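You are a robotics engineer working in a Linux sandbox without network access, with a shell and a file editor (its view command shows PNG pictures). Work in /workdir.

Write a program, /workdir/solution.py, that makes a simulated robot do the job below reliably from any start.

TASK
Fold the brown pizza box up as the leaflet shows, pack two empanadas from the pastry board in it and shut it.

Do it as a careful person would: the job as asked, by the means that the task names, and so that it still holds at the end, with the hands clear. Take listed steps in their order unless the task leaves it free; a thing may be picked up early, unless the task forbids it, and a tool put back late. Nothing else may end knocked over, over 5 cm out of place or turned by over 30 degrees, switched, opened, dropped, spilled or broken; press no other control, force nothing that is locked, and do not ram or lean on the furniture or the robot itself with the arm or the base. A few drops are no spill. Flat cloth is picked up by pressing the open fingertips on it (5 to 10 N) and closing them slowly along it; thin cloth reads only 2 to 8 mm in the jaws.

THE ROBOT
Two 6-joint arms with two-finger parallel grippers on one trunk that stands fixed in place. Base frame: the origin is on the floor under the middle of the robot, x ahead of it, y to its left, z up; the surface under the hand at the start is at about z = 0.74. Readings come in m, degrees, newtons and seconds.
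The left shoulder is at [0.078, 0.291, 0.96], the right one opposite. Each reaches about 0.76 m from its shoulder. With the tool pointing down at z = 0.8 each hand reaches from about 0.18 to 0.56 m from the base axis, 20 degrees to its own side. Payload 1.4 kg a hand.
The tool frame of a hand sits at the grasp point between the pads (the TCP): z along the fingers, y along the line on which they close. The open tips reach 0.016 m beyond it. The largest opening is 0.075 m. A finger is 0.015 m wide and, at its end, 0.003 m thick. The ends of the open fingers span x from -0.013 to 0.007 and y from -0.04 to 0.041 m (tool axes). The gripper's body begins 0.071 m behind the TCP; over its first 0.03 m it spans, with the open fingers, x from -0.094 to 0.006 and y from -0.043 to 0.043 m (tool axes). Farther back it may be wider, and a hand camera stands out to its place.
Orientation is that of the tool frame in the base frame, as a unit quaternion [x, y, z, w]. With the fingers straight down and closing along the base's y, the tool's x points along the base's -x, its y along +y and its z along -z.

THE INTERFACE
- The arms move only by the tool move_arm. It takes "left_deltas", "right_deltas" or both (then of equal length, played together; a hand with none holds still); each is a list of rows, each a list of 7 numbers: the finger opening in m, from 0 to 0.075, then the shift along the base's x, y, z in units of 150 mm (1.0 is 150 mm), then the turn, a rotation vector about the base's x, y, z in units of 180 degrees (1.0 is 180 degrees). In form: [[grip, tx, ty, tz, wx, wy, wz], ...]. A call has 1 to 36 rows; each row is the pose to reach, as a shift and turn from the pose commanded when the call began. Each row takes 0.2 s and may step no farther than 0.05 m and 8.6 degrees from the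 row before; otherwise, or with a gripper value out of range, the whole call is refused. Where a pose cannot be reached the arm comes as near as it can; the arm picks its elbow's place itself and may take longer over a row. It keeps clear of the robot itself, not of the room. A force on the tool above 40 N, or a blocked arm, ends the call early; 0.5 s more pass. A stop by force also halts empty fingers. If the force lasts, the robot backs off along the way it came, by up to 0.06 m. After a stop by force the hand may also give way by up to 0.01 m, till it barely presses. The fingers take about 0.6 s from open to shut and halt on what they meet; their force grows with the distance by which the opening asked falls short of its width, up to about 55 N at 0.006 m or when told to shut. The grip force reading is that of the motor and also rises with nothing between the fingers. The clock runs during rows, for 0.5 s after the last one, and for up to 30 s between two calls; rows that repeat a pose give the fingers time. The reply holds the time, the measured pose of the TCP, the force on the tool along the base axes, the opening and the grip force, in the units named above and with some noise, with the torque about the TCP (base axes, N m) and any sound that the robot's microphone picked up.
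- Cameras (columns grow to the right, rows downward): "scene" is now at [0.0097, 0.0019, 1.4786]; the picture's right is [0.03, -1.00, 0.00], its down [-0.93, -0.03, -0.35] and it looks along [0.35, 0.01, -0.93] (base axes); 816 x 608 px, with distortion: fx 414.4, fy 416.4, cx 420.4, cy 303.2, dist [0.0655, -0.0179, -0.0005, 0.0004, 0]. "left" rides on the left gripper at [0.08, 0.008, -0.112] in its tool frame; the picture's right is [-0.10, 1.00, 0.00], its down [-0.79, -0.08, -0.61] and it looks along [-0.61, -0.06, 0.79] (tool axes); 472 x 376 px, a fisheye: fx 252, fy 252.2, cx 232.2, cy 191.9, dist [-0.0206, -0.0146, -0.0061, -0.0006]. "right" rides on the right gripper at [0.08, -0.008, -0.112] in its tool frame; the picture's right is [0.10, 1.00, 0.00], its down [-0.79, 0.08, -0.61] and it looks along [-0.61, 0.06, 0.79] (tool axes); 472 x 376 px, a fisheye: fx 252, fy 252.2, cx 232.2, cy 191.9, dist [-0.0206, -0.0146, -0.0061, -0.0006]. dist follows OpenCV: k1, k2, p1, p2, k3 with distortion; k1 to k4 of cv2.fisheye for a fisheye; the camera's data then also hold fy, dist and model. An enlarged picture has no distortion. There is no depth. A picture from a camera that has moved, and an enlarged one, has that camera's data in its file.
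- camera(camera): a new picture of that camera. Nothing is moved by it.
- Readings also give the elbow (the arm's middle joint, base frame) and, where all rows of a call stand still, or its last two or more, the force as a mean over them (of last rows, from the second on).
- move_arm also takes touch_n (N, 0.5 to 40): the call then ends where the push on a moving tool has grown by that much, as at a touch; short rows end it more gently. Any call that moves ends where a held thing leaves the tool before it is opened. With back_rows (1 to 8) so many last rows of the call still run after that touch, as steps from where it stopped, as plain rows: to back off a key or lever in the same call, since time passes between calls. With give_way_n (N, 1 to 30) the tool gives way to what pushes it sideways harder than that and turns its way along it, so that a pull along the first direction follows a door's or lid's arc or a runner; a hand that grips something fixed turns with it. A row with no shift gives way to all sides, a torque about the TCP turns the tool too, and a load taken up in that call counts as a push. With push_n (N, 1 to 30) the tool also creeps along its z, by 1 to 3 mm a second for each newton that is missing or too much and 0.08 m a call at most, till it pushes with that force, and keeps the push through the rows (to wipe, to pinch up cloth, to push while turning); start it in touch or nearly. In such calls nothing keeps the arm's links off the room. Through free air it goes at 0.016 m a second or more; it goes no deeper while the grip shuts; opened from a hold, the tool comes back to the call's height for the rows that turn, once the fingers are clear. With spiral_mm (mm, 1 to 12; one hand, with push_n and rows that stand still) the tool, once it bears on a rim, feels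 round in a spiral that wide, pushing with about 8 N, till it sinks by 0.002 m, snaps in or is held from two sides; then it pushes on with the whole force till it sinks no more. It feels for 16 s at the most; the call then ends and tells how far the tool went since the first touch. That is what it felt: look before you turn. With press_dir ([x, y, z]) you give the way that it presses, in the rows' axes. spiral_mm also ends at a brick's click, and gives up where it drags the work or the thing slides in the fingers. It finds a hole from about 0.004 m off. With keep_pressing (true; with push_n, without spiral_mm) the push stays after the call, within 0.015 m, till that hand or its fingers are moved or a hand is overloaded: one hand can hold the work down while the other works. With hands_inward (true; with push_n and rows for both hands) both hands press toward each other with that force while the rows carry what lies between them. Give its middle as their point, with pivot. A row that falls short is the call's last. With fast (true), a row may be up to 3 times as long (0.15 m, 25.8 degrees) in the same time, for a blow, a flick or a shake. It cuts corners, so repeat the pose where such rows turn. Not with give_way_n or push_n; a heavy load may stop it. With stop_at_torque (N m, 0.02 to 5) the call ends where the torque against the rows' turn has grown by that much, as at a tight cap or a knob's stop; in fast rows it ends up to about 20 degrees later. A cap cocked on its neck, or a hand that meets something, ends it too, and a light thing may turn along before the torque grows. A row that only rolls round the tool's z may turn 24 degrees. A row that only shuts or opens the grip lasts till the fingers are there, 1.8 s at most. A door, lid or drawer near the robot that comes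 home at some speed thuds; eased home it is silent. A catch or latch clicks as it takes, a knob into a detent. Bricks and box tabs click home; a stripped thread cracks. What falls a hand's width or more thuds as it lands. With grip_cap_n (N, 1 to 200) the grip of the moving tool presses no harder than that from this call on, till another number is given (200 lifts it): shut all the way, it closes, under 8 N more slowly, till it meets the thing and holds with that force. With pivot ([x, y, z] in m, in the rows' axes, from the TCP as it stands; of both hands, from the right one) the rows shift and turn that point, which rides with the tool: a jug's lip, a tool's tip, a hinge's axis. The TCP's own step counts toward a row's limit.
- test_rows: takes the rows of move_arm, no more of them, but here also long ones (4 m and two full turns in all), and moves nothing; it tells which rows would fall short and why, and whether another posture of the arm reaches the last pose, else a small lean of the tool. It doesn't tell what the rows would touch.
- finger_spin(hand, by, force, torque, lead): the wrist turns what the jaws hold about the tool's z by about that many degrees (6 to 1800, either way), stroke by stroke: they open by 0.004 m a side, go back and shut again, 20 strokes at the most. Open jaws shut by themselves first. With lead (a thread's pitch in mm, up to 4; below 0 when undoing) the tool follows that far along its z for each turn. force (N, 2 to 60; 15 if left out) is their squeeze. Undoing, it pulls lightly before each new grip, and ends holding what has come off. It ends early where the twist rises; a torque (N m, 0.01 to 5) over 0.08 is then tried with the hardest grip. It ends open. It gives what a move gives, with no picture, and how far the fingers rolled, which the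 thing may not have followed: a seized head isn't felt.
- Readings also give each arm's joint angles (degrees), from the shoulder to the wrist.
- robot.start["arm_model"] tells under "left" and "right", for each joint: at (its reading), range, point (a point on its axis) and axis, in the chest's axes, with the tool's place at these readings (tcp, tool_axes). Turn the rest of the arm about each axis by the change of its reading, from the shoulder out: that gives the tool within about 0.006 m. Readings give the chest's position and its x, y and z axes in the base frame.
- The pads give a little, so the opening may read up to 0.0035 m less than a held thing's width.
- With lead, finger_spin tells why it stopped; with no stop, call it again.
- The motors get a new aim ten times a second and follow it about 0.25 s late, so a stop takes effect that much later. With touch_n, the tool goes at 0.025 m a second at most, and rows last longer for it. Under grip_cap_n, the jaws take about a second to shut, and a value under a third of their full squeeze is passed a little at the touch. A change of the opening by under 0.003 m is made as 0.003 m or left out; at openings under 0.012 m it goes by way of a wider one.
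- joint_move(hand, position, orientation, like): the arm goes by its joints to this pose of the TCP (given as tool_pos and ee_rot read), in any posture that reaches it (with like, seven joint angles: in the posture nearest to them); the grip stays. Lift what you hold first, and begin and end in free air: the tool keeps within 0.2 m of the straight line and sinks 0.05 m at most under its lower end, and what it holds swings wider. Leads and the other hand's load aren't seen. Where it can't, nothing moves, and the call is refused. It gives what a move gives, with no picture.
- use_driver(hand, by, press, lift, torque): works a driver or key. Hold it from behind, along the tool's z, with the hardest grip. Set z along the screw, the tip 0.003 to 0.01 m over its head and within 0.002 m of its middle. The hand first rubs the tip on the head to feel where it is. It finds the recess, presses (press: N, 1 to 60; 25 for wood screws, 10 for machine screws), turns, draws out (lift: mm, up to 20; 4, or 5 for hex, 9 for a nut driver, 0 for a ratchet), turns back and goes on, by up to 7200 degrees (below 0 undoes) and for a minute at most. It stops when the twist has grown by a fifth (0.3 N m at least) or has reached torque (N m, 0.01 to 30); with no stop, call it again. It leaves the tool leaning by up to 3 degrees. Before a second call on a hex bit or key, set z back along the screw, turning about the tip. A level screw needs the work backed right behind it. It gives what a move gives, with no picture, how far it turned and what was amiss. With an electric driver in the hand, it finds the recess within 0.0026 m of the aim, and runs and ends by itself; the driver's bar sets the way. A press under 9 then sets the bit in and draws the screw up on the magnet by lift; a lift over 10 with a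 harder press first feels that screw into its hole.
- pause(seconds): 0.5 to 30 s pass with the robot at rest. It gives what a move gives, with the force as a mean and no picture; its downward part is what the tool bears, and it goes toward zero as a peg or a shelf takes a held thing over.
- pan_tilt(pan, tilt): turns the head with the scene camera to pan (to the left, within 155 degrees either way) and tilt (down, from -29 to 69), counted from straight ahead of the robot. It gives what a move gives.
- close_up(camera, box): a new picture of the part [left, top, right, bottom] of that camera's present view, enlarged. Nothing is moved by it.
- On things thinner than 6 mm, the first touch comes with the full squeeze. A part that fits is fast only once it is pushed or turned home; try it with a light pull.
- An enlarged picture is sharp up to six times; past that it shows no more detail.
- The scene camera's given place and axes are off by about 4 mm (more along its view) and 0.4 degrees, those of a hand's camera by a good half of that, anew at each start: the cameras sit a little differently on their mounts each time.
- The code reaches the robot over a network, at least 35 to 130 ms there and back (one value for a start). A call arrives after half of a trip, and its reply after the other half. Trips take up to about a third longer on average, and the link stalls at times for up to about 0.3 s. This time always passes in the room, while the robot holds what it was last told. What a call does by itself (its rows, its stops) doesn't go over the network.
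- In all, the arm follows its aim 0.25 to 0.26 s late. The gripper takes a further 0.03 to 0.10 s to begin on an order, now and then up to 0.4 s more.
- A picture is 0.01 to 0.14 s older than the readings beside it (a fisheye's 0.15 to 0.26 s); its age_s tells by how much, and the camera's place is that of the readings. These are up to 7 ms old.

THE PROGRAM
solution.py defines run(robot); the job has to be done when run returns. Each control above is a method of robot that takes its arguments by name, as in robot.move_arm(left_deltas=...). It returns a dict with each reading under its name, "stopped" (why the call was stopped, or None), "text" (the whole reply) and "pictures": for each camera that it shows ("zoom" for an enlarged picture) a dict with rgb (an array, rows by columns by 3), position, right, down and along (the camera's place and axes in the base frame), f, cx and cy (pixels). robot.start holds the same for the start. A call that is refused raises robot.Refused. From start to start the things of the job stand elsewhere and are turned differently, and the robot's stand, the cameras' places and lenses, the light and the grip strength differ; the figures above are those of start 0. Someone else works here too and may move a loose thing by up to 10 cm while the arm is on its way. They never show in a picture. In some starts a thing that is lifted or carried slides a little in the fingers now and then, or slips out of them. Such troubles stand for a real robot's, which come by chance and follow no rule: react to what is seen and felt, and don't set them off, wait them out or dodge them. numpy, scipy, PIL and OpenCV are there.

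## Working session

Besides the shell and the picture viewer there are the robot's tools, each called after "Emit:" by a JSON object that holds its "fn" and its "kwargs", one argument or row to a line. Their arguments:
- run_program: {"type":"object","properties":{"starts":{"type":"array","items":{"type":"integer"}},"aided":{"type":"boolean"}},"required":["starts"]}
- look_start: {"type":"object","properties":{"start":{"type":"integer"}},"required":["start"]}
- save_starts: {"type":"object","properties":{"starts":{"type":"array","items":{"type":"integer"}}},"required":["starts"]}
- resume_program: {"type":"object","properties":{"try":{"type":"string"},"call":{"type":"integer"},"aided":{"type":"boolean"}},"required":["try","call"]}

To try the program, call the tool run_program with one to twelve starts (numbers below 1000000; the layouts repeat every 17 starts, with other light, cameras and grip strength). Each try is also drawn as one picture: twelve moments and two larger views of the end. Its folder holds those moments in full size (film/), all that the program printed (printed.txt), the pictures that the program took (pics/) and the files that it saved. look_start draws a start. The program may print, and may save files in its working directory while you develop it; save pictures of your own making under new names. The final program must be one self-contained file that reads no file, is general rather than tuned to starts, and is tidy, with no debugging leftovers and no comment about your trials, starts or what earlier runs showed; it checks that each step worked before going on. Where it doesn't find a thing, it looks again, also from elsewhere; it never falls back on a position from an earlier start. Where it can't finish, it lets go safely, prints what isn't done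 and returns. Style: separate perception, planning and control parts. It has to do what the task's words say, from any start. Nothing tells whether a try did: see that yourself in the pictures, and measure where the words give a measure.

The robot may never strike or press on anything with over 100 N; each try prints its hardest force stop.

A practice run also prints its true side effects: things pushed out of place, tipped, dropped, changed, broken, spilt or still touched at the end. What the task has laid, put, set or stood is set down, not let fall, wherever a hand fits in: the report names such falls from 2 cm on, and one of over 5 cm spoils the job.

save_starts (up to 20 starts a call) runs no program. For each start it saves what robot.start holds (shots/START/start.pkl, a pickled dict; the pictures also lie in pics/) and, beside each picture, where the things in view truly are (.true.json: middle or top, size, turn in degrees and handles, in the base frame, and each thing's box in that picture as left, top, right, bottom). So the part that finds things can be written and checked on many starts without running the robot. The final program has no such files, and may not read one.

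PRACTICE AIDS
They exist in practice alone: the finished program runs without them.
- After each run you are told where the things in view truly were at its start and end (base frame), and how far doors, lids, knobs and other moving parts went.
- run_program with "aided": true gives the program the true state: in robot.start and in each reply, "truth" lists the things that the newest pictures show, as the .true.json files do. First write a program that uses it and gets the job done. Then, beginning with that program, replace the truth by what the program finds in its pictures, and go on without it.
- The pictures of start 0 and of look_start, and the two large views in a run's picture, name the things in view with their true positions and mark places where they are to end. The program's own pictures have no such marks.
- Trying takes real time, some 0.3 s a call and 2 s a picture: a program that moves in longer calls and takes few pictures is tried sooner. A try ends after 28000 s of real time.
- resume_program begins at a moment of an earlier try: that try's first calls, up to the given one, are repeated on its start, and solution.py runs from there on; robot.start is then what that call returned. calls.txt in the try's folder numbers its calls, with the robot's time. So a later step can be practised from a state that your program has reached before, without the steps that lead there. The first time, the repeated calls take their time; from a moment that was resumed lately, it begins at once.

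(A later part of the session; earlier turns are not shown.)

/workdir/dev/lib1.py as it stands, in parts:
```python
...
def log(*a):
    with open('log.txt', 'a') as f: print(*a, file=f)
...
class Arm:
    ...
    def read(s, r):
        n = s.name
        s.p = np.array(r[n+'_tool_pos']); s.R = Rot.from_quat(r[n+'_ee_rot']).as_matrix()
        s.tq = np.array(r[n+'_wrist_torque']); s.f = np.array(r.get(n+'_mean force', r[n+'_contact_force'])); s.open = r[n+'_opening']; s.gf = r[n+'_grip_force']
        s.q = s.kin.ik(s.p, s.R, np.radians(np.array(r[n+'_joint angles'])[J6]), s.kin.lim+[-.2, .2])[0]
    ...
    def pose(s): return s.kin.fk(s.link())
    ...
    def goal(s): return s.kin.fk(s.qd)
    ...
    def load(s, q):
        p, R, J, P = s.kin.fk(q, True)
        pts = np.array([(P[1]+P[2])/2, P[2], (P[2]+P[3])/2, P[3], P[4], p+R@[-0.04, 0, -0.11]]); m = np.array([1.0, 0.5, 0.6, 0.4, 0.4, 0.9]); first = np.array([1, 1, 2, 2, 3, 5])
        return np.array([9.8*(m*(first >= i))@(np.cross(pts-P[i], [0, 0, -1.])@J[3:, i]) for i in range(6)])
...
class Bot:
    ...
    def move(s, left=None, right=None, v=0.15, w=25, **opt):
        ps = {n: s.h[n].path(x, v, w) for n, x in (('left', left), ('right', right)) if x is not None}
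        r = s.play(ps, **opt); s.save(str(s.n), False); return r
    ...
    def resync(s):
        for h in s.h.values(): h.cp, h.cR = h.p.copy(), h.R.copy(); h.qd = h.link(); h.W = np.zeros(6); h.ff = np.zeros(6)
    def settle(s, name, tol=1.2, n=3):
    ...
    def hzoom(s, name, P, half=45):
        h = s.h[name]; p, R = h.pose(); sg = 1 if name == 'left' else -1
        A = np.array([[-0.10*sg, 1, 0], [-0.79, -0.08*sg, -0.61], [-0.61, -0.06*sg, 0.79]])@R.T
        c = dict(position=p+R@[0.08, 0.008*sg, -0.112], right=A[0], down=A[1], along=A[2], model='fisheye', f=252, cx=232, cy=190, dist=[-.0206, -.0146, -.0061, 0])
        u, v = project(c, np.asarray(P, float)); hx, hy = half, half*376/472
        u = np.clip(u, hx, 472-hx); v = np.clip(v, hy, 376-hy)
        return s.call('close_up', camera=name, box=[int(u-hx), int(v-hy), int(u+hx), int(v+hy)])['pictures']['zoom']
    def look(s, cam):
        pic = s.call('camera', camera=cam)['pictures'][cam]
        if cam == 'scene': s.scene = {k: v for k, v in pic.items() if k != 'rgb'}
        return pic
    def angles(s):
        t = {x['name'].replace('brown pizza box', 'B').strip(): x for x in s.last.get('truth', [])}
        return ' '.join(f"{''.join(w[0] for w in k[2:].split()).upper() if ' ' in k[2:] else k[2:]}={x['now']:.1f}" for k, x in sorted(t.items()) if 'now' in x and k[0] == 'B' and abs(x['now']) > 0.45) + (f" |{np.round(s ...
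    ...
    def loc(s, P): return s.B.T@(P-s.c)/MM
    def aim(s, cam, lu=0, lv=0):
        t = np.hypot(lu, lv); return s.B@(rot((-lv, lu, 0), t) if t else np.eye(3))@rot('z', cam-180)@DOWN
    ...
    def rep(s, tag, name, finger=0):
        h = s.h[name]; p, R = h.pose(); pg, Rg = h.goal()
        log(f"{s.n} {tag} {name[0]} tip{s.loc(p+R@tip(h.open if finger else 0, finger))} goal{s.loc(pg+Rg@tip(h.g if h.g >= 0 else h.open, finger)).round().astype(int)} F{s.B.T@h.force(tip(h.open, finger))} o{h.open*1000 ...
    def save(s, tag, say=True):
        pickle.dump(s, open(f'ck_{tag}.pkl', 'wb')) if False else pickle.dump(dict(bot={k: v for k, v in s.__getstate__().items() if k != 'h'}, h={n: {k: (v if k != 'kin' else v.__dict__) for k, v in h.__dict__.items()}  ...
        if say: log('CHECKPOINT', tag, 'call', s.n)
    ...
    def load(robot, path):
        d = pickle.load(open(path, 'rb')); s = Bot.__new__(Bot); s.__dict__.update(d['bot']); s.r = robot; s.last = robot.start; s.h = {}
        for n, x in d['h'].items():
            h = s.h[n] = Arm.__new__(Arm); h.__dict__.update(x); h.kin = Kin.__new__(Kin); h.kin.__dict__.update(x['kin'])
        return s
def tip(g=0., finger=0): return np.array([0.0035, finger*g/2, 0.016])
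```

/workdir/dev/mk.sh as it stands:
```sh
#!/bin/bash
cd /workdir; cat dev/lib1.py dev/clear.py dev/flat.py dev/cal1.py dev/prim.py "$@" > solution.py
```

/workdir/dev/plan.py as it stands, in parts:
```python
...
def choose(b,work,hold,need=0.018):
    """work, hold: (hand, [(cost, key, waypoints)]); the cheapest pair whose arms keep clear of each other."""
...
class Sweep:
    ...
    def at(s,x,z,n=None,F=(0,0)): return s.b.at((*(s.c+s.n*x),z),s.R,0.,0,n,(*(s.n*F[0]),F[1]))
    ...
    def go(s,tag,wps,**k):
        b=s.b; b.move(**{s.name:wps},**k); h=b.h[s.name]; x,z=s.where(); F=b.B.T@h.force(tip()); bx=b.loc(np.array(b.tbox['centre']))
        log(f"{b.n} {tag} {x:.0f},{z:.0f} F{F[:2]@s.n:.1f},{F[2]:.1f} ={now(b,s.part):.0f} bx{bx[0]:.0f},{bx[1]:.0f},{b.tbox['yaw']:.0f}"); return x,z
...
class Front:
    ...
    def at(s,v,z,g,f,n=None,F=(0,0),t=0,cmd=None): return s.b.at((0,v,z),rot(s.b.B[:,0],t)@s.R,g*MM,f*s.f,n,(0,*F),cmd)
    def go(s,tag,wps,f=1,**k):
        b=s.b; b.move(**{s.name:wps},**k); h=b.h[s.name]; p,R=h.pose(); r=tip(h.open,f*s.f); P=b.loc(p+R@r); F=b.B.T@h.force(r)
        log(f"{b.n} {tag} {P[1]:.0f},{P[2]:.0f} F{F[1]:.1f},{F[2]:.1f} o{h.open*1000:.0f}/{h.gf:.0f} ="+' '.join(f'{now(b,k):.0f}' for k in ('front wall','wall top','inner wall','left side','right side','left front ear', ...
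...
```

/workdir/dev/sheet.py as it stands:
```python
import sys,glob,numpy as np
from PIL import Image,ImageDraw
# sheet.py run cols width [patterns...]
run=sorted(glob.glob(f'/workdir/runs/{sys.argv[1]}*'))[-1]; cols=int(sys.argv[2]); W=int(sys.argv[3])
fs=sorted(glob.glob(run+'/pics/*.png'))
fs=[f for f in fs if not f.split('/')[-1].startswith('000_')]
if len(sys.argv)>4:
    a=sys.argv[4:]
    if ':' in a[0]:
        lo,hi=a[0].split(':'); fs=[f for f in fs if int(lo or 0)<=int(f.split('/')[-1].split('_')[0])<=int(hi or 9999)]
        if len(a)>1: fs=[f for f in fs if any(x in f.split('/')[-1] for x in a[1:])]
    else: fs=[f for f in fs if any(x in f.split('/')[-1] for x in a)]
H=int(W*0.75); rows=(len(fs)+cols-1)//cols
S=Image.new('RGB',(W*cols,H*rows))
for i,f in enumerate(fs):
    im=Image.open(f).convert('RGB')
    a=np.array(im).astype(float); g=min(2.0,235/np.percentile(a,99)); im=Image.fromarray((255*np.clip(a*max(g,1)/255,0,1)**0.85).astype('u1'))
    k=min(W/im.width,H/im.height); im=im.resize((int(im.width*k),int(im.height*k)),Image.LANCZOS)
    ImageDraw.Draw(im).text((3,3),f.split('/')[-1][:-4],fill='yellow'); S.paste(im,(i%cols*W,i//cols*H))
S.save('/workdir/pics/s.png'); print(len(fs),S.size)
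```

View /workdir/pics/s.png

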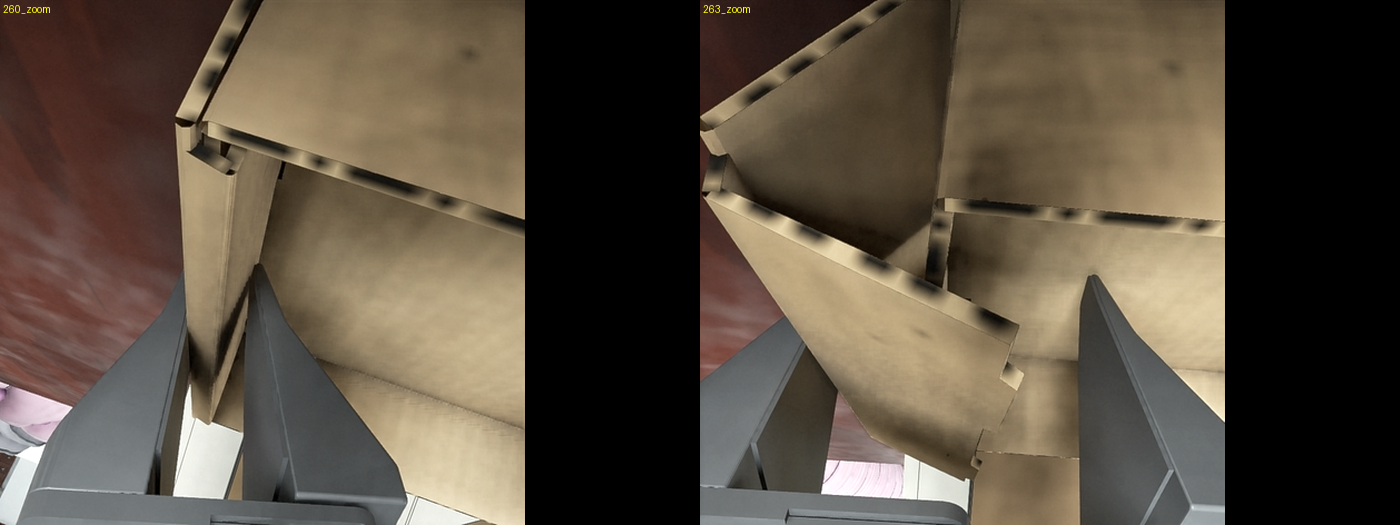

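```bash
cd /workdir
cat > dev/e39.py <<'EOF'
def run(robot):
    b=Bot.load(robot,'/workdir/runs/040_start16/ck_202.pkl'); b.n=203
    if 'DRY' not in globals():
        for h in b.h.values(): h.read(robot.start)
    b.resync(); b.h['right'].g=0.013; b.h['left'].g=0
    f=Front(b,b.aim(180,-12,0))
    f.go('shut',[f.at(-73,22,10,0,7,cmd=-1)],grip_cap_n=14)
    r=b.h['right']; P=r.goal(); p,R=r.pose(); vw=b.loc(p+R@tip())[1]; log('wall',vw)
    mk=lambda u,c,lu,lv:[b.at((u,v,z),b.aim(c,lu,lv),F=F) for v,z,F in ((20,20,(0,0,0)),(-55,6,(0,0,0)),(-66,6,(0,-3,0)),(-66,3,(0,-2,-14)))]
    W=[(abs(c-180)/60+np.hypot(lu,lv)/20+abs(u)/100,(u,c,lu,lv),mk(u,c,lu,lv)) for u in (-50,-30,0) for c in (135,160,180,200) for lu in (-15,0,15) for lv in (30,38,46)]
    w,_=choose(b,('left',W),('right',[(0,0,[(P[0],P[1],0.03,None,np.zeros(6))])]),0.015)
    K=mk(*w); b.move(left=K[:2]); b.settle('left',n=1); b.move(left=[K[2][:3]+(4,K[2][4])]); b.rep('touch','left'); b.move(left=[K[3][:3]+(3,K[3][4])]); b.rep('chock','left')
    f.go('open',[f.at(vw,22,26,0,4),f.at(vw,62,26,0)],grip_cap_n=200); f.go('close',[f.at(vw+2,62,0,0,4),f.at(vw+2,54,0,0,3)]); b.settle('right',n=1); b.hzoom('right',b.W(0,-70,46),60); b.save('above')
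    for N in (4,10,16,22,28):
        f.go(f'press{N}',[f.at(vw+2,46,0,0,3,(0,-N))])
        if 'click' in b.last['text']: break
    b.hzoom('right',b.W(0,-70,46),60)
    f.go('up',[f.at(vw+2,47,0,0,3),f.at(vw,100,0,0)])
    b.move(left=[K[1][:3]+(3,),K[0]]); log(b.angles()); b.look('right'); b.save('front')
EOF
bash dev/mk.sh dev/plan.py dev/p2.py dev/e39.py; timeout 500 python3 dev/dry.py 16 2>&1 | tail -13; grep choose /tmp/dry/log.txt
```

```text
call 206 clear 18 row 3/4
call 207 clear 18 row 0/3
call 208 clear 20 row 0/8
dry ok 16 calls 24 s
choose 12 ((-50, 200, -15, 46), 0) 109
```

Emit:
{"fn": "resume_program", "kwargs": {
  "try": "runs/040_start16",
  "call": 203,
  "aided": true
}}

```text
start 16: the program ran to its end; ended at 479 s after 18 calls; force stops 0; side effects: empanada box is still touched; empanada box inner is still touched; picture: runs/046_start16/film.png
truly, at the start (base frame, m): brown pizza box middle [0.387, 0.152, 0.741], turned -6.0 degrees; empanada middle [0.333, -0.188, 0.769], turned 117.0 degrees; brown pizza box inside top [0.387, 0.153, 0.743], turned -6.0 degrees; empanada middle [0.41, -0.136, 0.769], turned 129.0 degrees; pastry board middle [0.372, -0.162, 0.747], turned 124.0 degrees; brown pizza box left side middle [0.285, 0.163, 0.741], turned to 0.0 degrees (shut 90.0, open 0.0); brown pizza box left front ear middle [0.274, 0.063, 0.741], turned to -0.0 degrees (shut 90.0, open 0.0); brown pizza box front wall middle [0.377, 0.054, 0.741], turned to -0.0 degrees (shut 90.0, open 0.0); brown pizza box wall top middle [0.374, 0.029, 0.741], turned to -0.0 degrees (shut 90.0, open 0.0); brown pizza box inner wall middle [0.372, 0.005, 0.741], turned to 0.0 degrees (shut 90.0, open 0.0); brown pizza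 box left back ear middle [0.295, 0.26, 0.741], turned to 0.0 degrees (shut 90.0, open 0.0); brown pizza box back wall middle [0.398, 0.249, 0.741], turned to -0.0 degrees (shut 90.0, open 0.0); brown pizza box right side middle [0.49, 0.141, 0.741], turned to 0.0 degrees (shut 90.0, open 0.0); brown pizza box right front ear middle [0.479, 0.041, 0.741], turned to -0.0 degrees (shut 90.0, open 0.0); brown pizza box right back ear middle [0.5, 0.238, 0.741], turned to 0.0 degrees (shut 90.0, open 0.0); brown pizza box left lid wing middle [0.315, 0.354, 0.741], turned to 0.0 degrees (shut 90.0, open 0.0)
truly, at the end (base frame, m): brown pizza box middle [0.379, 0.246, 0.756], turned 4.0 degrees; empanada middle [0.333, -0.188, 0.769], turned 117.0 degrees; brown pizza box inside top [0.378, 0.248, 0.757], turned 4.0 degrees; empanada middle [0.41, -0.136, 0.769], turned 129.0 degrees; brown pizza box left front ear middle [0.326, 0.169, 0.769], turned to 89.6 degrees (shut 90.0, open 0.0); brown pizza box inner wall middle [0.379, 0.178, 0.78], turned to 111.0 degrees (shut 90.0, open 0.0); brown pizza box front wall middle [0.38, 0.17, 0.777], turned to 89.7 degrees (shut 90.0, open 0.0); brown pizza box wall top middle [0.376, 0.172, 0.8], turned to 63.1 degrees (shut 90.0, open 0.0); brown pizza box left side middle [0.294, 0.24, 0.763], turned to 87.8 degrees (shut 90.0, open 0.0); brown pizza box left back ear middle [0.313, 0.31, 0.768], turned to 100.8 degrees (shut 90.0, open 0.0); brown pizza box right side middle [0.456, 0.252, 0.791], turned to 87.9 degrees (shut 90.0, open 0.0); brown pizza box back wall middle [0.372, 0.344, 0.755], turned to -0.0 degrees (shut 90.0, open 0.0); brown pizza box right back ear middle [0.426, 0.324, 0.787], turned to 87.3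 degrees (shut 90.0, open 0.0); brown pizza box lid middle [0.365, 0.437, 0.755], turned to -0.3 degrees (shut 90.0, open 0.0); brown pizza box left lid wing middle [0.273, 0.433, 0.744], turned to 18.0 degrees (shut 90.0, open 0.0); pastry board middle [0.372, -0.162, 0.747], turned 124.0 degrees
truly, parts that move: brown pizza box left side turns from 90 (shut) to 0 (open) degrees: 0 at the start, 0 to 88.1 on the way, 87.8 at the end; brown pizza box left front ear turns from 90 (shut) to 0 (open) degrees: -0 at the start, -0 to 90.8 on the way, 89.6 at the end; brown pizza box front wall turns from 90 (shut) to 0 (open) degrees: -0 at the start, -0 to 90.5 on the way, 89.7 at the end; brown pizza box wall top turns from 90 (shut) to 0 (open) degrees: -0 at the start, -0 to 69.5 on the way, 63.1 at the end; brown pizza box inner wall turns from 90 (shut) to 0 (open) degrees: 0 at the start, 0 to 114.4 on the way, 111 at the end; brown pizza box left back ear turns from 90 (shut) to 0 (open) degrees: 0 at the start, 0 to 169.1 on the way, 100.8 at the end; brown pizza box back wall turns from 90 (shut) to 0 (open) degrees: -0 at the start, -0.1 to 0.1 on the way, -0 at the end; brown pizza box right side turns from 90 (shut) to 0 (open) degrees: 0 at the start, 0 to 88.2 on the way, 87.9 at the end
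```

```bash
cd /workdir; grep -v "^choose" runs/046_start16/log.txt | cut -c1-200 | sed 's/RBE=[^ ]* //; s/LLW=[^ ]* //; s/RLW=[^ ]* //'; python3 dev/sheet.py 046 4 420 
```

```text
204 shut -71,19 F0.5,0.5 o9/21 =90 68 112 88 88 90 -1
wall -75.84647187474629
207 touch l tip[-54.9 -71.3   6.4] goal[-50 -66   6] F[-0.6  1.6  1.2] o0/39 FW=90.5 IW=114.1 LBE=167.2 LFE=90.0 LS=88.0 RS=88.1 WT=65.7 |[-6 -6  2]-3,0
208 chock l tip[-55.5 -70.9   1.8] goal[-50 -66   3] F[ -0.3   2.5 -12.2] o0/39 FW=90.5 IW=114.4 LBE=168.5 LFE=89.9 LS=88.0 RS=88.0 WT=65.4 |[-6 -6  1]-3,0
209 open -67,61 F0.2,-0.1 o26/0 =90 64 113 88 88 90 -1
210 close -73,50 F-0.3,1.0 o0/42 =90 64 113 88 88 90 -1
CHECKPOINT above call 212
213 press4 -74,34 F-0.7,-0.3 o0/42 =90 64 113 88 88 90 -1
214 press10 -73,23 F-1.7,-2.4 o0/42 =90 64 113 88 88 90 -1
215 press16 -72,10 F-3.0,-4.0 o0/42 =90 64 113 88 88 90 -1
216 press22 -69,1 F-3.8,-6.9 o0/42 =90 64 112 88 88 90 -1
217 press28 -70,-1 F-3.9,-12.4 o0/42 =90 65 112 88 88 90 -1
219 up -79,104 F0.1,-1.3 o0/42 =90 65 111 88 88 90 -1
FW=89.7 IW=111.0 LBE=103.7 LFE=89.6 LS=87.8 RS=87.9 WT=63.2 |[-21  93  16]4,9
CHECKPOINT front call 221
3 (1680, 315)
```

View /workdir/pics/s.png

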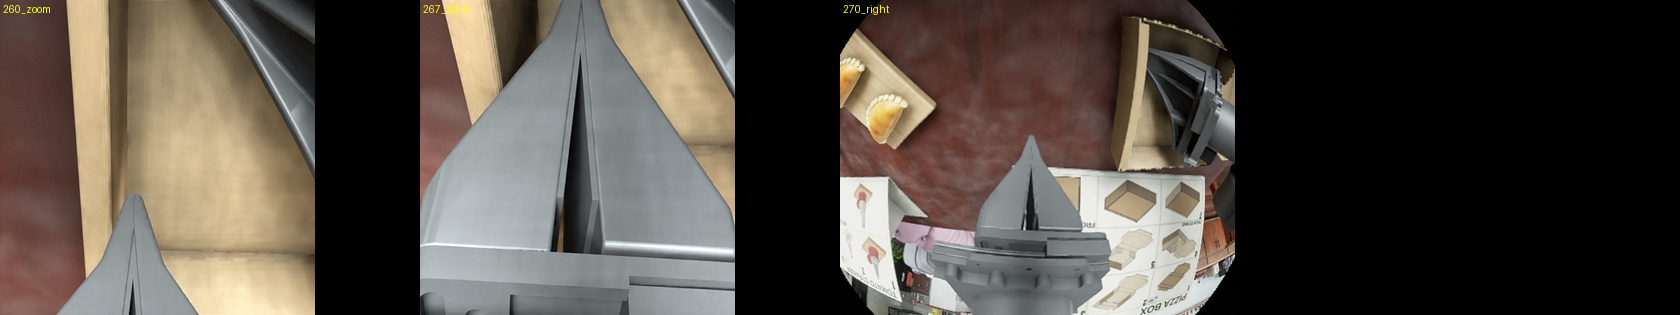

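```bash
cd /workdir; cat > dev/e40.py <<'EOF'
def run(robot):
    b=Bot.load(robot,'/workdir/runs/046_start16/ck_208.pkl')
    f=Front(b,b.aim(180,-12,0)); r=b.h['right']; p,R=r.pose(); vw=b.loc(p+R@tip())[1]; log('wall',vw)
    f.go('open',[f.at(vw,22,26,0,4),f.at(vw,62,26,0)],grip_cap_n=200); f.go('close',[f.at(vw+2,62,0,0,4),f.at(vw+2,55,0,0,3)]); b.settle('right',n=2); b.hzoom('right',b.W(0,-76,46),40); b.save('above')
    for N in (3,8,12,16,20,24,28):
        f.go(f'press{N}',[f.at(vw+2,46,0,0,3,(0,-N))])
        if 'click' in b.last['text']: break
    b.hzoom('right',b.W(0,-76,46),40)
    f.go('up',[f.at(vw+2,47,0,0,3),f.at(vw,100,0,0)])
    p,R=b.h['left'].goal(); b.move(left=[(p,R,None,3),(p+[0,0.01,0.02],R),(p+[0,0.02,0.12],R)]); log(b.angles()); b.look('right'); b.save('front')
EOF
bash dev/mk.sh dev/plan.py dev/p2.py dev/e40.py; timeout 500 python3 dev/dry.py 16 2>&1 | tail -3; cat /tmp/dry/log.txt | head -2
```

```text
dry ok 14 calls 17 s
wall -80.74979563248789
TEXT 
```

Emit:
{"fn": "resume_program", "kwargs": {
  "try": "runs/046_start16",
  "call": 208,
  "aided": true
}}

```text
start 16: the program ran to its end; ended at 483 s after 16 calls; force stops 0; side effects: none; picture: runs/047_start16/film.png
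truly, at the start (base frame, m): brown pizza box middle [0.387, 0.152, 0.741], turned -6.0 degrees; empanada middle [0.333, -0.188, 0.769], turned 117.0 degrees; brown pizza box inside top [0.387, 0.153, 0.743], turned -6.0 degrees; empanada middle [0.41, -0.136, 0.769], turned 129.0 degrees; pastry board middle [0.372, -0.162, 0.747], turned 124.0 degrees; brown pizza box left side middle [0.285, 0.163, 0.741], turned to 0.0 degrees (shut 90.0, open 0.0); brown pizza box left front ear middle [0.274, 0.063, 0.741], turned to -0.0 degrees (shut 90.0, open 0.0); brown pizza box front wall middle [0.377, 0.054, 0.741], turned to -0.0 degrees (shut 90.0, open 0.0); brown pizza box wall top middle [0.374, 0.029, 0.741], turned to -0.0 degrees (shut 90.0, open 0.0); brown pizza box inner wall middle [0.372, 0.005, 0.741], turned to 0.0 degrees (shut 90.0, open 0.0); brown pizza box left back ear middle [0.295, 0.26, 0.741], turned to 0.0 degrees (shut 90.0, open 0.0); brown pizza box back wall middle [0.398, 0.249, 0.741], turned to -0.0 degrees (shut 90.0, open 0.0); brown pizza box right side middle [0.49, 0.141, 0.741], turned to 0.0 degrees (shut 90.0, open 0.0); brown pizza box right front ear middle [0.479, 0.041, 0.741], turned to -0.0 degrees (shut 90.0, open 0.0); brown pizza box right back ear middle [0.5, 0.238, 0.741], turned to 0.0 degrees (shut 90.0, open 0.0); brown pizza box left lid wing middle [0.315, 0.354, 0.741], turned to 0.0 degrees (shut 90.0, open 0.0)
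truly, at the end (base frame, m): brown pizza box middle [0.379, 0.147, 0.741], turned 3.0 degrees; empanada middle [0.333, -0.188, 0.769], turned 117.0 degrees; brown pizza box inside top [0.379, 0.148, 0.743], turned 3.0 degrees; empanada middle [0.41, -0.136, 0.769], turned 129.0 degrees; brown pizza box inner wall middle [0.383, 0.063, 0.79], turned to 67.5 degrees (shut 90.0, open 0.0); brown pizza box wall top middle [0.384, 0.044, 0.779], turned to 39.4 degrees (shut 90.0, open 0.0); brown pizza box front wall middle [0.383, 0.057, 0.759], turned to 51.7 degrees (shut 90.0, open 0.0); brown pizza box left front ear middle [0.327, 0.069, 0.764], turned to 85.2 degrees (shut 90.0, open 0.0); brown pizza box left side middle [0.296, 0.143, 0.763], turned to 87.5 degrees (shut 90.0, open 0.0); brown pizza box left back ear middle [0.317, 0.213, 0.764], turned to 100.5 degrees (shut 90.0, open 0.0); brown pizza box right side middle [0.462, 0.151, 0.763], turned to 85.4 degrees (shut 90.0, open 0.0); brown pizza box right back ear middle [0.434, 0.224, 0.765], turned to 87.2 degrees (shut 90.0, open 0.0); brown pizza box back wall middle [0.374, 0.245, 0.742], turned to 0.0 degrees (shut 90.0, open 0.0); brown pizza box left lid wing middle [0.277, 0.336, 0.747], turned to 18.0 degrees (shut 90.0, open 0.0); brown pizza box lid middle [0.37, 0.338, 0.742], turned to -0.0 degrees (shut 90.0, open 0.0); pastry board middle [0.372, -0.162, 0.747], turned 124.0 degrees
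truly, parts that move: brown pizza box left side turns from 90 (shut) to 0 (open) degrees: 0 at the start, 0 to 88.1 on the way, 87.5 at the end; brown pizza box left front ear turns from 90 (shut) to 0 (open) degrees: -0 at the start, -0 to 90.8 on the way, 85.2 at the end; brown pizza box front wall turns from 90 (shut) to 0 (open) degrees: -0 at the start, -0 to 90.5 on the way, 51.7 at the end; brown pizza box wall top turns from 90 (shut) to 0 (open) degrees: -0 at the start, -0 to 69.8 on the way, 39.4 at the end; brown pizza box inner wall turns from 90 (shut) to 0 (open) degrees: 0 at the start, 0 to 114.4 on the way, 67.5 at the end; brown pizza box left back ear turns from 90 (shut) to 0 (open) degrees: 0 at the start, 0 to 168.6 on the way, 100.5 at the end; brown pizza box back wall turns from 90 (shut) to 0 (open) degrees: -0 at the start, -0 to 0.1 on the way, 0 at the end; brown pizza box right side turns from 90 (shut) to 0 (open) degrees: 0 at the start, 0 to 88.2 on the way, 85.4 at the end
```

```bash
cd /workdir; grep -v "^choose" runs/047_start16/log.txt | cut -c1-200 | sed 's/RBE=[^ ]* //; s/LLW=[^ ]* //; s/RLW=[^ ]* //'; python3 dev/sheet.py 047 3 520 
```

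```text
wall -80.74979563248789
209 open -71,61 F0.1,0.0 o26/0 =90 64 113 88 88 90 -1
210 close -78,52 F-0.5,1.0 o0/43 =90 64 113 88 88 90 -1
CHECKPOINT above call 213
214 press3 -83,48 F0.8,-4.1 o0/42 =90 64 113 88 88 90 -1
215 press8 -83,47 F0.6,-8.7 o0/43 =90 66 111 88 88 90 -1
216 press12 -83,46 F0.5,-12.3 o0/42 =90 70 108 88 88 90 -1
217 press16 -83,44 F0.2,-15.9 o0/43 =90 70 108 88 88 90 -1
218 press20 -83,43 F0.1,-19.6 o0/42 =90 70 108 88 88 90 -1
219 press24 -85,40 F-0.2,-22.7 o0/43 =90 70 107 88 88 90 -1
220 press28 -86,36 F-0.5,-25.4 o0/42 =90 70 107 88 88 90 -1
222 up -83,99 F-0.0,0.4 o0/42 =90 70 107 88 88 90 -1
FW=51.7 IW=67.5 LBE=100.5 LFE=85.2 LS=87.5 RS=85.4 WT=39.4 |[-11  -5   1]3,0
CHECKPOINT front call 224
3 (1560, 390)
```

View /workdir/pics/s.png

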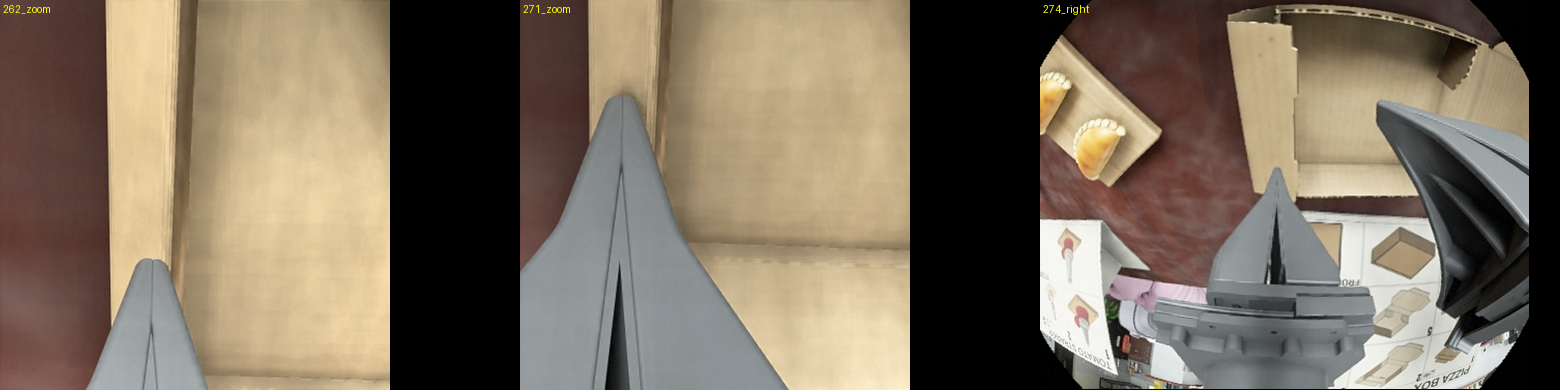

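```bash
cd /workdir
cat > dev/e41.py <<'EOF'
def run(robot):
    b=Bot.load(robot,'/workdir/runs/047_start16/ck_215.pkl')
    f=Front(b,b.aim(180,-12,0)); vw=-80.7; R=b.h['left'].goal()[1]
    for F in (3,6):
        b.move(left=[b.at((-52,-72,6),R,n=4,F=(0,-F,0))]); b.rep('push','left')
    for N in (10,12,14,17,20,24,28):
        f.go(f'press{N}',[f.at(vw+2,46,0,0,3,(2,-N))]); log(b.angles()[-22:])
        if 'click' in b.last['text']: break
    b.hzoom('right',b.W(0,-76,46),40)
    b.move(left=[b.at((-52,-68,6),R,n=3),b.at((-52,-60,26),R),b.at((-52,-50,120),R)]); log(b.angles())
    f.go('up',[f.at(vw+2,47,0,0,3),f.at(vw,100,0,0)]); b.look('right'); log(b.angles()); b.save('front')
EOF
bash dev/mk.sh dev/plan.py dev/p2.py dev/e41.py; timeout 500 python3 dev/dry.py 16 2>&1 | tail -5
```

```text
call 226 clear 17 row 9/10
call 227 clear 17 row 0/7
dry ok 13 calls 16 s
```

Emit:
{"fn": "resume_program", "kwargs": {
  "try": "runs/047_start16",
  "call": 215,
  "aided": true
}}

```text
start 16: the program crashed; ended at 483 s after 9 calls; force stops 0; side effects: empanada box is still touched; empanada box roll is still touched; empanada box inner is still touched; empanada box left back ear is still touched; picture: runs/048_start16/film.png
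truly, at the start (base frame, m): brown pizza box middle [0.387, 0.152, 0.741], turned -6.0 degrees; empanada middle [0.333, -0.188, 0.769], turned 117.0 degrees; brown pizza box inside top [0.387, 0.153, 0.743], turned -6.0 degrees; empanada middle [0.41, -0.136, 0.769], turned 129.0 degrees; pastry board middle [0.372, -0.162, 0.747], turned 124.0 degrees; brown pizza box left side middle [0.285, 0.163, 0.741], turned to 0.0 degrees (shut 90.0, open 0.0); brown pizza box left front ear middle [0.274, 0.063, 0.741], turned to -0.0 degrees (shut 90.0, open 0.0); brown pizza box front wall middle [0.377, 0.054, 0.741], turned to -0.0 degrees (shut 90.0, open 0.0); brown pizza box wall top middle [0.374, 0.029, 0.741], turned to -0.0 degrees (shut 90.0, open 0.0); brown pizza box inner wall middle [0.372, 0.005, 0.741], turned to 0.0 degrees (shut 90.0, open 0.0); brown pizza box left back ear middle [0.295, 0.26, 0.741], turned to 0.0 degrees (shut 90.0, open 0.0); brown pizza box back wall middle [0.398, 0.249, 0.741], turned to -0.0 degrees (shut 90.0, open 0.0); brown pizza box right side middle [0.49, 0.141, 0.741], turned to 0.0 degrees (shut 90.0, open 0.0); brown pizza box right front ear middle [0.479, 0.041, 0.741], turned to -0.0 degrees (shut 90.0, open 0.0); brown pizza box right back ear middle [0.5, 0.238, 0.741], turned to 0.0 degrees (shut 90.0, open 0.0); brown pizza box left lid wing middle [0.315, 0.354, 0.741], turned to 0.0 degrees (shut 90.0, open 0.0)
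truly, at the end (base frame, m): brown pizza box middle [0.382, 0.146, 0.742], turned -3.0 degrees; empanada middle [0.333, -0.188, 0.769], turned 117.0 degrees; empanada middle [0.41, -0.136, 0.769], turned 129.0 degrees; brown pizza box wall top middle [0.379, 0.073, 0.786], turned to 69.3 degrees (shut 90.0, open 0.0); brown pizza box left front ear middle [0.324, 0.075, 0.764], turned to 89.7 degrees (shut 90.0, open 0.0); brown pizza box inner wall middle [0.379, 0.077, 0.766], turned to 108.0 degrees (shut 90.0, open 0.0); brown pizza box front wall middle [0.379, 0.07, 0.763], turned to 90.2 degrees (shut 90.0, open 0.0); brown pizza box left side middle [0.3, 0.15, 0.763], turned to 88.1 degrees (shut 90.0, open 0.0); brown pizza box left back ear middle [0.307, 0.199, 0.763], turned to 170.1 degrees (shut 90.0, open 0.0); brown pizza box right side middle [0.465, 0.142, 0.763], turned to 88.1 degrees (shut 90.0, open 0.0); brown pizza box back wall middle [0.387, 0.244, 0.742], turned to -0.0 degrees (shut 90.0, open 0.0); brown pizza box right back ear middle [0.444, 0.217, 0.764], turned to 87.4 degrees (shut 90.0, open 0.0); pastry board middle [0.372, -0.162, 0.747], turned 124.0 degrees; brown pizza box lid middle [0.392, 0.337, 0.741], turned to 0.0 degrees (shut 90.0, open 0.0); brown pizza box left lid wing middle [0.3, 0.344, 0.747], turned to 18.0 degrees (shut 90.0, open 0.0); brown pizza box right lid wing middle [0.485, 0.335, 0.743], turned to 5.1 degrees (shut 90.0, open 0.0)
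truly, parts that move: brown pizza box left side turns from 90 (shut) to 0 (open) degrees: 0 at the start, 0 to 88.1 on the way, 88.1 at the end; brown pizza box left front ear turns from 90 (shut) to 0 (open) degrees: -0 at the start, -0 to 89.9 on the way, 89.7 at the end; brown pizza box front wall turns from 90 (shut) to 0 (open) degrees: -0 at the start, -0 to 90.5 on the way, 90.2 at the end; brown pizza box wall top turns from 90 (shut) to 0 (open) degrees: -0 at the start, -0 to 69.4 on the way, 69.3 at the end; brown pizza box inner wall turns from 90 (shut) to 0 (open) degrees: 0 at the start, 0 to 114.4 on the way, 108 at the end; brown pizza box left back ear turns from 90 (shut) to 0 (open) degrees: 0 at the start, 0 to 170.3 on the way, 170.1 at the end; brown pizza box back wall turns from 90 (shut) to 0 (open) degrees: -0 at the start, -0 to -0 on the way, -0 at the end; brown pizza box right side turns from 90 (shut) to 0 (open) degrees: 0 at the start, 0 to 88.1 on the way, 88.1 at the end
Traceback (most recent call last):
  File "solution.py", line 514, in run
    f.go(f'press{N}',[f.at(vw+2,46,0,0,3,(2,-N))]); log(b.angles()[-22:])
    ~~~~^^^^^^^^^^^^^^^^^^^^^^^^^^^^^^^^^^^^^^^^^^
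  File "solution.py", line 458, in go
    b=s.b; b.move(**{s.name:wps},**k); h=b.h[s.name]; p,R=h.pose(); r=tip(h.open,f*s.f); P=b.loc(p+R@r); F=b.B.T@h.force(r)
           ~~~~~~^^^^^^^^^^^^^^^^^^^^
  File "solution.py", line 124, in move
    r = s.play(ps, **opt); s.save(str(s.n), False); return r
  File "solution.py", line 141, in play
    if 'held thing' not in (r['stopped'] or ''): raise RuntimeError('stop')
                                                 ^^^^^^^^^^^^^^^^^^^^^^^^^^
RuntimeError: stop
```

```bash
cd /workdir; grep -v "^choose" runs/048_start16/log.txt | cut -c1-200 | sed 's/RBE=[^ ]* //; s/LLW=[^ ]* //; s/RLW=[^ ]* //' | grep -v "^[ A-Z=0-9.]*|"; ls runs/048_start16/film
```

```text
216 push l tip[-55.8 -73.6   5.4] goal[-52 -72   6] F[ 0.2 -1.1 -0.5] o0/39 FW=90.0 IW=108.9 LBE=170.1 LFE=89.6 LS=88.1 RS=88.1 WT=68.4 |[-6 -6  2]-3,0
217 push l tip[-55.9 -74.7   5.7] goal[-52 -72   6] F[-0.1 -3.2  0.2] o0/38 FW=90.0 IW=108.0 LBE=170.3 LFE=89.6 LS=88.1 RS=88.1 WT=69.4 |[-6 -6  2]-3,0
218 press10 -83,46 F2.3,-10.4 o0/42 =90 69 108 88 88 90 -1
219 press12 -83,46 F2.3,-12.3 o0/43 =90 69 108 88 88 90 -1
220 press14 -82,45 F2.3,-14.2 o0/42 =90 69 108 88 88 90 -1
221 press17 -83,44 F2.2,-16.9 o0/43 =90 69 108 88 88 90 -1
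222 press20 -82,44 F2.1,-19.7 o0/43 =90 69 108 88 88 90 -1
223 press24 -83,42 F1.9,-23.2 o0/43 =90 69 108 88 88 90 -1
STOP None ['right hand out of reach, approached as far as the arm can: row 3 (row 3: the arm would meet the other arm; short by 0.005 m and 1.0 degrees)']
00_461s.png
01_461s.png
02_461s.png
03_461s.png
04_461s.png
05_461s.png
06_483s.png
07_483s.png
08_483s.png
09_483s.png
10_483s.png
11_483s.png
```

View /workdir/runs/048_start16/film.png

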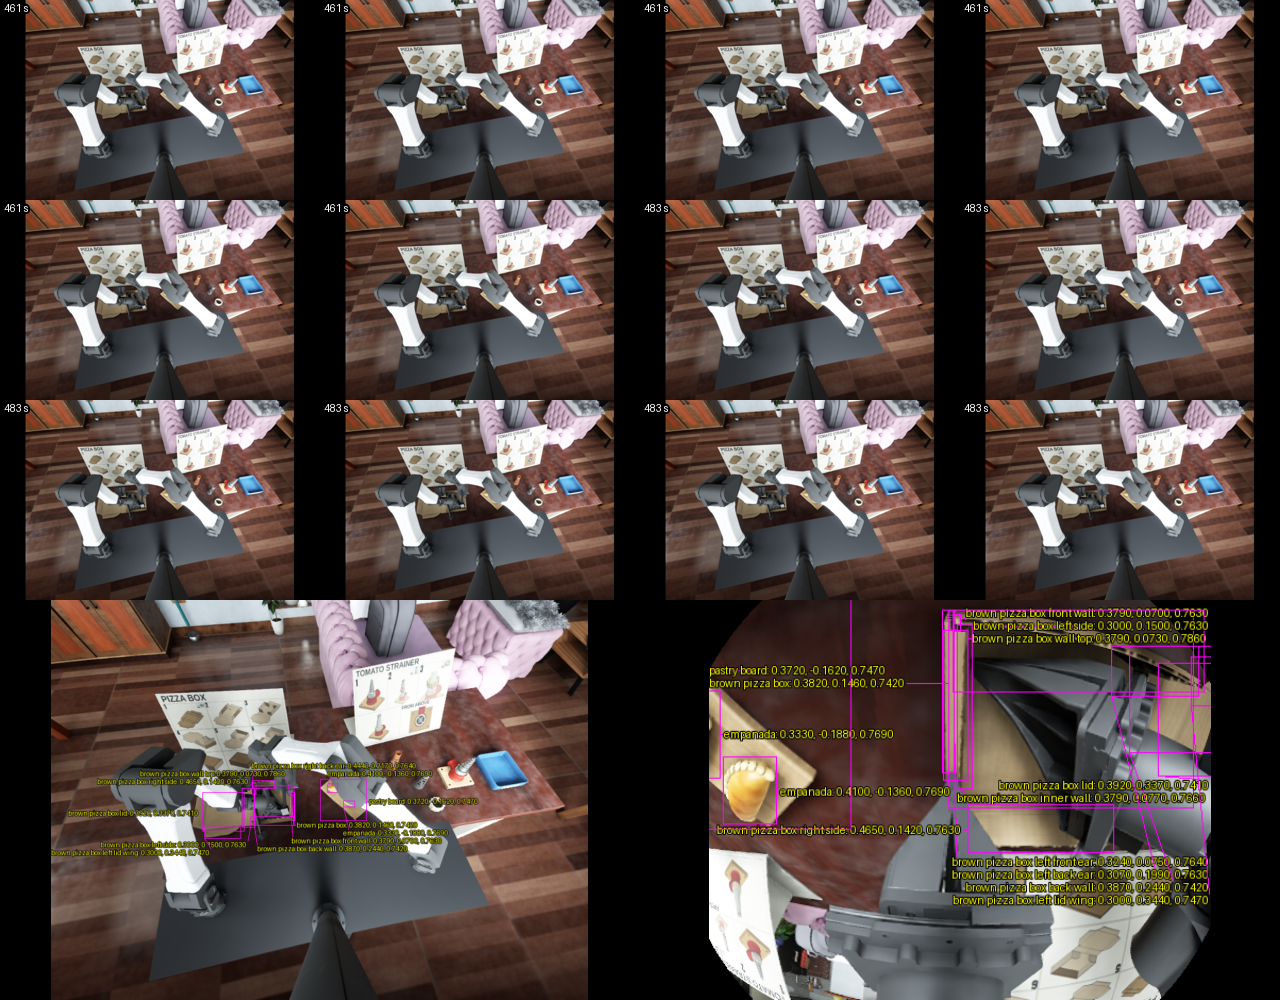

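```bash
cd /workdir; cat > dev/e42.py <<'EOF'
def run(robot):
    b=Bot.load(robot,'/workdir/runs/044_start16/ck_above.pkl')
    f=Front(b,b.aim(180,-12,0)); R=b.h['left'].goal()[1]
    f.go('ease',[f.at(-73,15,10,0,5,(0,-6),cmd=-1)],grip_cap_n=8)
    b.move(left=[b.at((-62,-77,58),R,n=3)]); b.rep('above','left'); b.hzoom('left',b.W(-66,-73,46),40)
    for N in (2,6,10,14,18,22,26):
        b.move(left=[b.at((-62,-77,47),R,n=3,F=(0,0,-N))]); b.rep(f'top{N}','left')
        if N==6: b.hzoom('left',b.W(-66,-73,46),40)
        if 'click' in b.last['text']: break
    b.move(left=[b.at((-62,-77,48),R,n=3),b.at((-62,-65,68),R),b.at((-62,-30,80),R)]); b.rep('off','left')
    f.go('open',[f.at(-73,15,10,0,2,cmd=-1),f.at(-73,15,16,0,4)]); f.go('open',[f.at(-73,15,30,0,4)]); b.hzoom('right',b.W(0,-70,10),110); b.save('open')
EOF
bash dev/mk.sh dev/plan.py dev/p2.py dev/e42.py; timeout 500 python3 dev/dry.py 16 2>&1 | tail -12
```

```text
call 217 clear 13 row 0/5
call 218 clear 6 row 2/3
call 220 clear 9 row 0/3
call 221 clear 10 row 0/3
call 223 clear 10 row 0/3
call 224 clear 10 row 0/3
call 225 clear 10 row 0/3
call 226 clear 10 row 0/3
call 227 clear 10 row 0/3
call 228 clear 10 row 3/8
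dry ok 15 calls 17 s
```

```bash
cd /workdir; sed -i 's/(-62,/(-68,/g' dev/e42.py; bash dev/mk.sh dev/plan.py dev/p2.py dev/e42.py; timeout 500 python3 dev/dry.py 16 2>&1 | tail -4
```

```text
call 226 clear 11 row 0/3
call 227 clear 11 row 0/3
call 228 clear 11 row 1/8
dry ok 15 calls 17 s
```

Emit:
{"fn": "resume_program", "kwargs": {
  "try": "runs/044_start16",
  "call": 216,
  "aided": true
}}

```text
start 16: the program ran to its end; ended at 489 s after 15 calls; force stops 0; side effects: empanada box front is still touched; empanada box inner is still touched; picture: runs/049_start16/film.png
truly, at the start (base frame, m): brown pizza box middle [0.387, 0.152, 0.741], turned -6.0 degrees; empanada middle [0.333, -0.188, 0.769], turned 117.0 degrees; brown pizza box inside top [0.387, 0.153, 0.743], turned -6.0 degrees; empanada middle [0.41, -0.136, 0.769], turned 129.0 degrees; pastry board middle [0.372, -0.162, 0.747], turned 124.0 degrees; brown pizza box left side middle [0.285, 0.163, 0.741], turned to 0.0 degrees (shut 90.0, open 0.0); brown pizza box left front ear middle [0.274, 0.063, 0.741], turned to -0.0 degrees (shut 90.0, open 0.0); brown pizza box front wall middle [0.377, 0.054, 0.741], turned to -0.0 degrees (shut 90.0, open 0.0); brown pizza box wall top middle [0.374, 0.029, 0.741], turned to -0.0 degrees (shut 90.0, open 0.0); brown pizza box inner wall middle [0.372, 0.005, 0.741], turned to 0.0 degrees (shut 90.0, open 0.0); brown pizza box left back ear middle [0.295, 0.26, 0.741], turned to 0.0 degrees (shut 90.0, open 0.0); brown pizza box back wall middle [0.398, 0.249, 0.741], turned to -0.0 degrees (shut 90.0, open 0.0); brown pizza box right side middle [0.49, 0.141, 0.741], turned to 0.0 degrees (shut 90.0, open 0.0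); brown pizza box right front ear middle [0.479, 0.041, 0.741], turned to -0.0 degrees (shut 90.0, open 0.0); brown pizza box right back ear middle [0.5, 0.238, 0.741], turned to 0.0 degrees (shut 90.0, open 0.0); brown pizza box left lid wing middle [0.315, 0.354, 0.741], turned to 0.0 degrees (shut 90.0, open 0.0)
truly, at the end (base frame, m): brown pizza box middle [0.389, 0.145, 0.742], turned -4.0 degrees; empanada middle [0.333, -0.188, 0.769], turned 117.0 degrees; brown pizza box inside top [0.389, 0.146, 0.743], turned -4.0 degrees; empanada middle [0.41, -0.136, 0.769], turned 129.0 degrees; brown pizza box inner wall middle [0.384, 0.083, 0.771], turned to 94.7 degrees (shut 90.0, open 0.0); brown pizza box front wall middle [0.383, 0.067, 0.763], turned to 87.1 degrees (shut 90.0, open 0.0); brown pizza box wall top middle [0.383, 0.069, 0.787], turned to 54.5 degrees (shut 90.0, open 0.0); brown pizza box left front ear middle [0.328, 0.075, 0.764], turned to 89.3 degrees (shut 90.0, open 0.0); brown pizza box left side middle [0.306, 0.151, 0.763], turned to 88.0 degrees (shut 90.0, open 0.0); brown pizza box left back ear middle [0.336, 0.223, 0.764], turned to 87.5 degrees (shut 90.0, open 0.0); brown pizza box right side middle [0.471, 0.139, 0.763], turned to 87.4 degrees (shut 90.0, open 0.0); brown pizza box back wall middle [0.396, 0.243, 0.741], turned to -0.0 degrees (shut 90.0, open 0.0); brown pizza box right back ear middle [0.452, 0.215, 0.764], turned to 87.3 degrees (shut 90.0, open 0.0); brown pizza box left lid wing middle [0.31, 0.345, 0.747], turned to 18.0 degrees (shut 90.0, open 0.0); brown pizza box lid middle [0.402, 0.335, 0.741], turned to 0.0 degrees (shut 90.0, open 0.0); pastry board middle [0.372, -0.162, 0.747], turned 124.0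 degrees
truly, parts that move: brown pizza box left side turns from 90 (shut) to 0 (open) degrees: 0 at the start, 0 to 88.1 on the way, 88 at the end; brown pizza box left front ear turns from 90 (shut) to 0 (open) degrees: -0 at the start, -0 to 90.8 on the way, 89.3 at the end; brown pizza box front wall turns from 90 (shut) to 0 (open) degrees: -0 at the start, -0 to 90.5 on the way, 87.1 at the end; brown pizza box wall top turns from 90 (shut) to 0 (open) degrees: -0 at the start, -0 to 69.5 on the way, 54.5 at the end; brown pizza box inner wall turns from 90 (shut) to 0 (open) degrees: 0 at the start, 0 to 112.3 on the way, 94.7 at the end; brown pizza box left back ear turns from 90 (shut) to 0 (open) degrees: 0 at the start, 0 to 87.5 on the way, 87.5 at the end; brown pizza box back wall turns from 90 (shut) to 0 (open) degrees: -0 at the start, -0.1 to 0.1 on the way, -0 at the end; brown pizza box right side turns from 90 (shut) to 0 (open) degrees: 0 at the start, 0 to 88.1 on the way, 87.4 at the end
```

```bash
cd /workdir; grep -v "^choose" runs/049_start16/log.txt | cut -c1-200 | sed 's/[LR]BE=[^ ]* //g; s/LLW=[^ ]* //; s/RLW=[^ ]* //'; python3 dev/sheet.py 049 3 520 zoom
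```

```text
217 ease -72,16 F0.6,-6.5 o8/37 =90 68 112 88 88 90 -1
218 above l tip[-74.  -73.8  53.9] goal[-68 -77  58] F[ 1.4 -2.3 -0.4] o0/39 FW=90.4 IW=112.2 LFE=89.8 LS=88.1 RS=88.1 WT=67.8 |[0 0 2]-6,0
220 top2 l tip[-73.3 -76.7  52.5] goal[-68 -77  47] F[ 2.3 -3.8 -5.3] o0/39 FW=90.1 IW=111.8 LFE=89.6 LS=88.1 RS=88.1 WT=68.2 |[-2 -1  2]-4,0
221 top6 l tip[-73.  -76.8  51.5] goal[-68 -77  47] F[ 1.8 -2.7 -8.9] o0/38 FW=90.1 IW=111.7 LFE=89.6 LS=88.1 RS=88.1 WT=68.3 |[-2 -2  2]-4,0
223 top10 l tip[-73.  -76.7  50.7] goal[-68 -77  47] F[  1.6  -2.5 -12.6] o0/39 FW=90.1 IW=111.8 LFE=89.6 LS=88.1 RS=88.1 WT=68.3 |[-2 -2  2]-4,0
224 top14 l tip[-72.6 -76.3  49.9] goal[-68 -77  47] F[  1.2  -2.3 -16.2] o0/39 FW=90.1 IW=111.8 LFE=89.6 LS=88.1 RS=88.1 WT=68.3 |[-2 -2  2]-4,0
225 top18 l tip[-72.7 -76.2  48.8] goal[-68 -77  47] F[  0.9  -1.7 -19.8] o0/39 FW=90.1 IW=111.7 LFE=89.6 LS=88.1 RS=88.1 WT=68.3 |[-2 -2  2]-4,0
226 top22 l tip[-72.3 -75.8  47.9] goal[-68 -77  47] F[  0.8  -1.8 -23.7] o0/38 FW=90.1 IW=111.7 LFE=89.6 LS=88.1 RS=88.1 WT=68.3 |[-2 -2  2]-4,0
227 top26 l tip[-73.  -75.5  46.1] goal[-68 -77  47] F[  0.5  -1.1 -27.1] o0/39 FW=90.1 IW=111.7 LFE=89.6 LS=88.1 RS=88.1 WT=68.3 |[-1 -2  2]-4,0
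228 off l tip[-72.8 -26.6  75.5] goal[-68 -30  80] F[ 1.7 -2.4 -0.4] o0/39 FW=90.4 IW=112.1 LFE=89.8 LS=88.1 RS=88.1 WT=67.9 |[-1 -2  2]-4,0
229 open -69,15 F0.4,-0.3 o16/2 =89 62 106 88 88 90 -1
230 open -59,14 F-0.4,0.4 o30/1 =87 54 95 88 87 89 -1
CHECKPOINT open call 231
4 (1560, 780)
```

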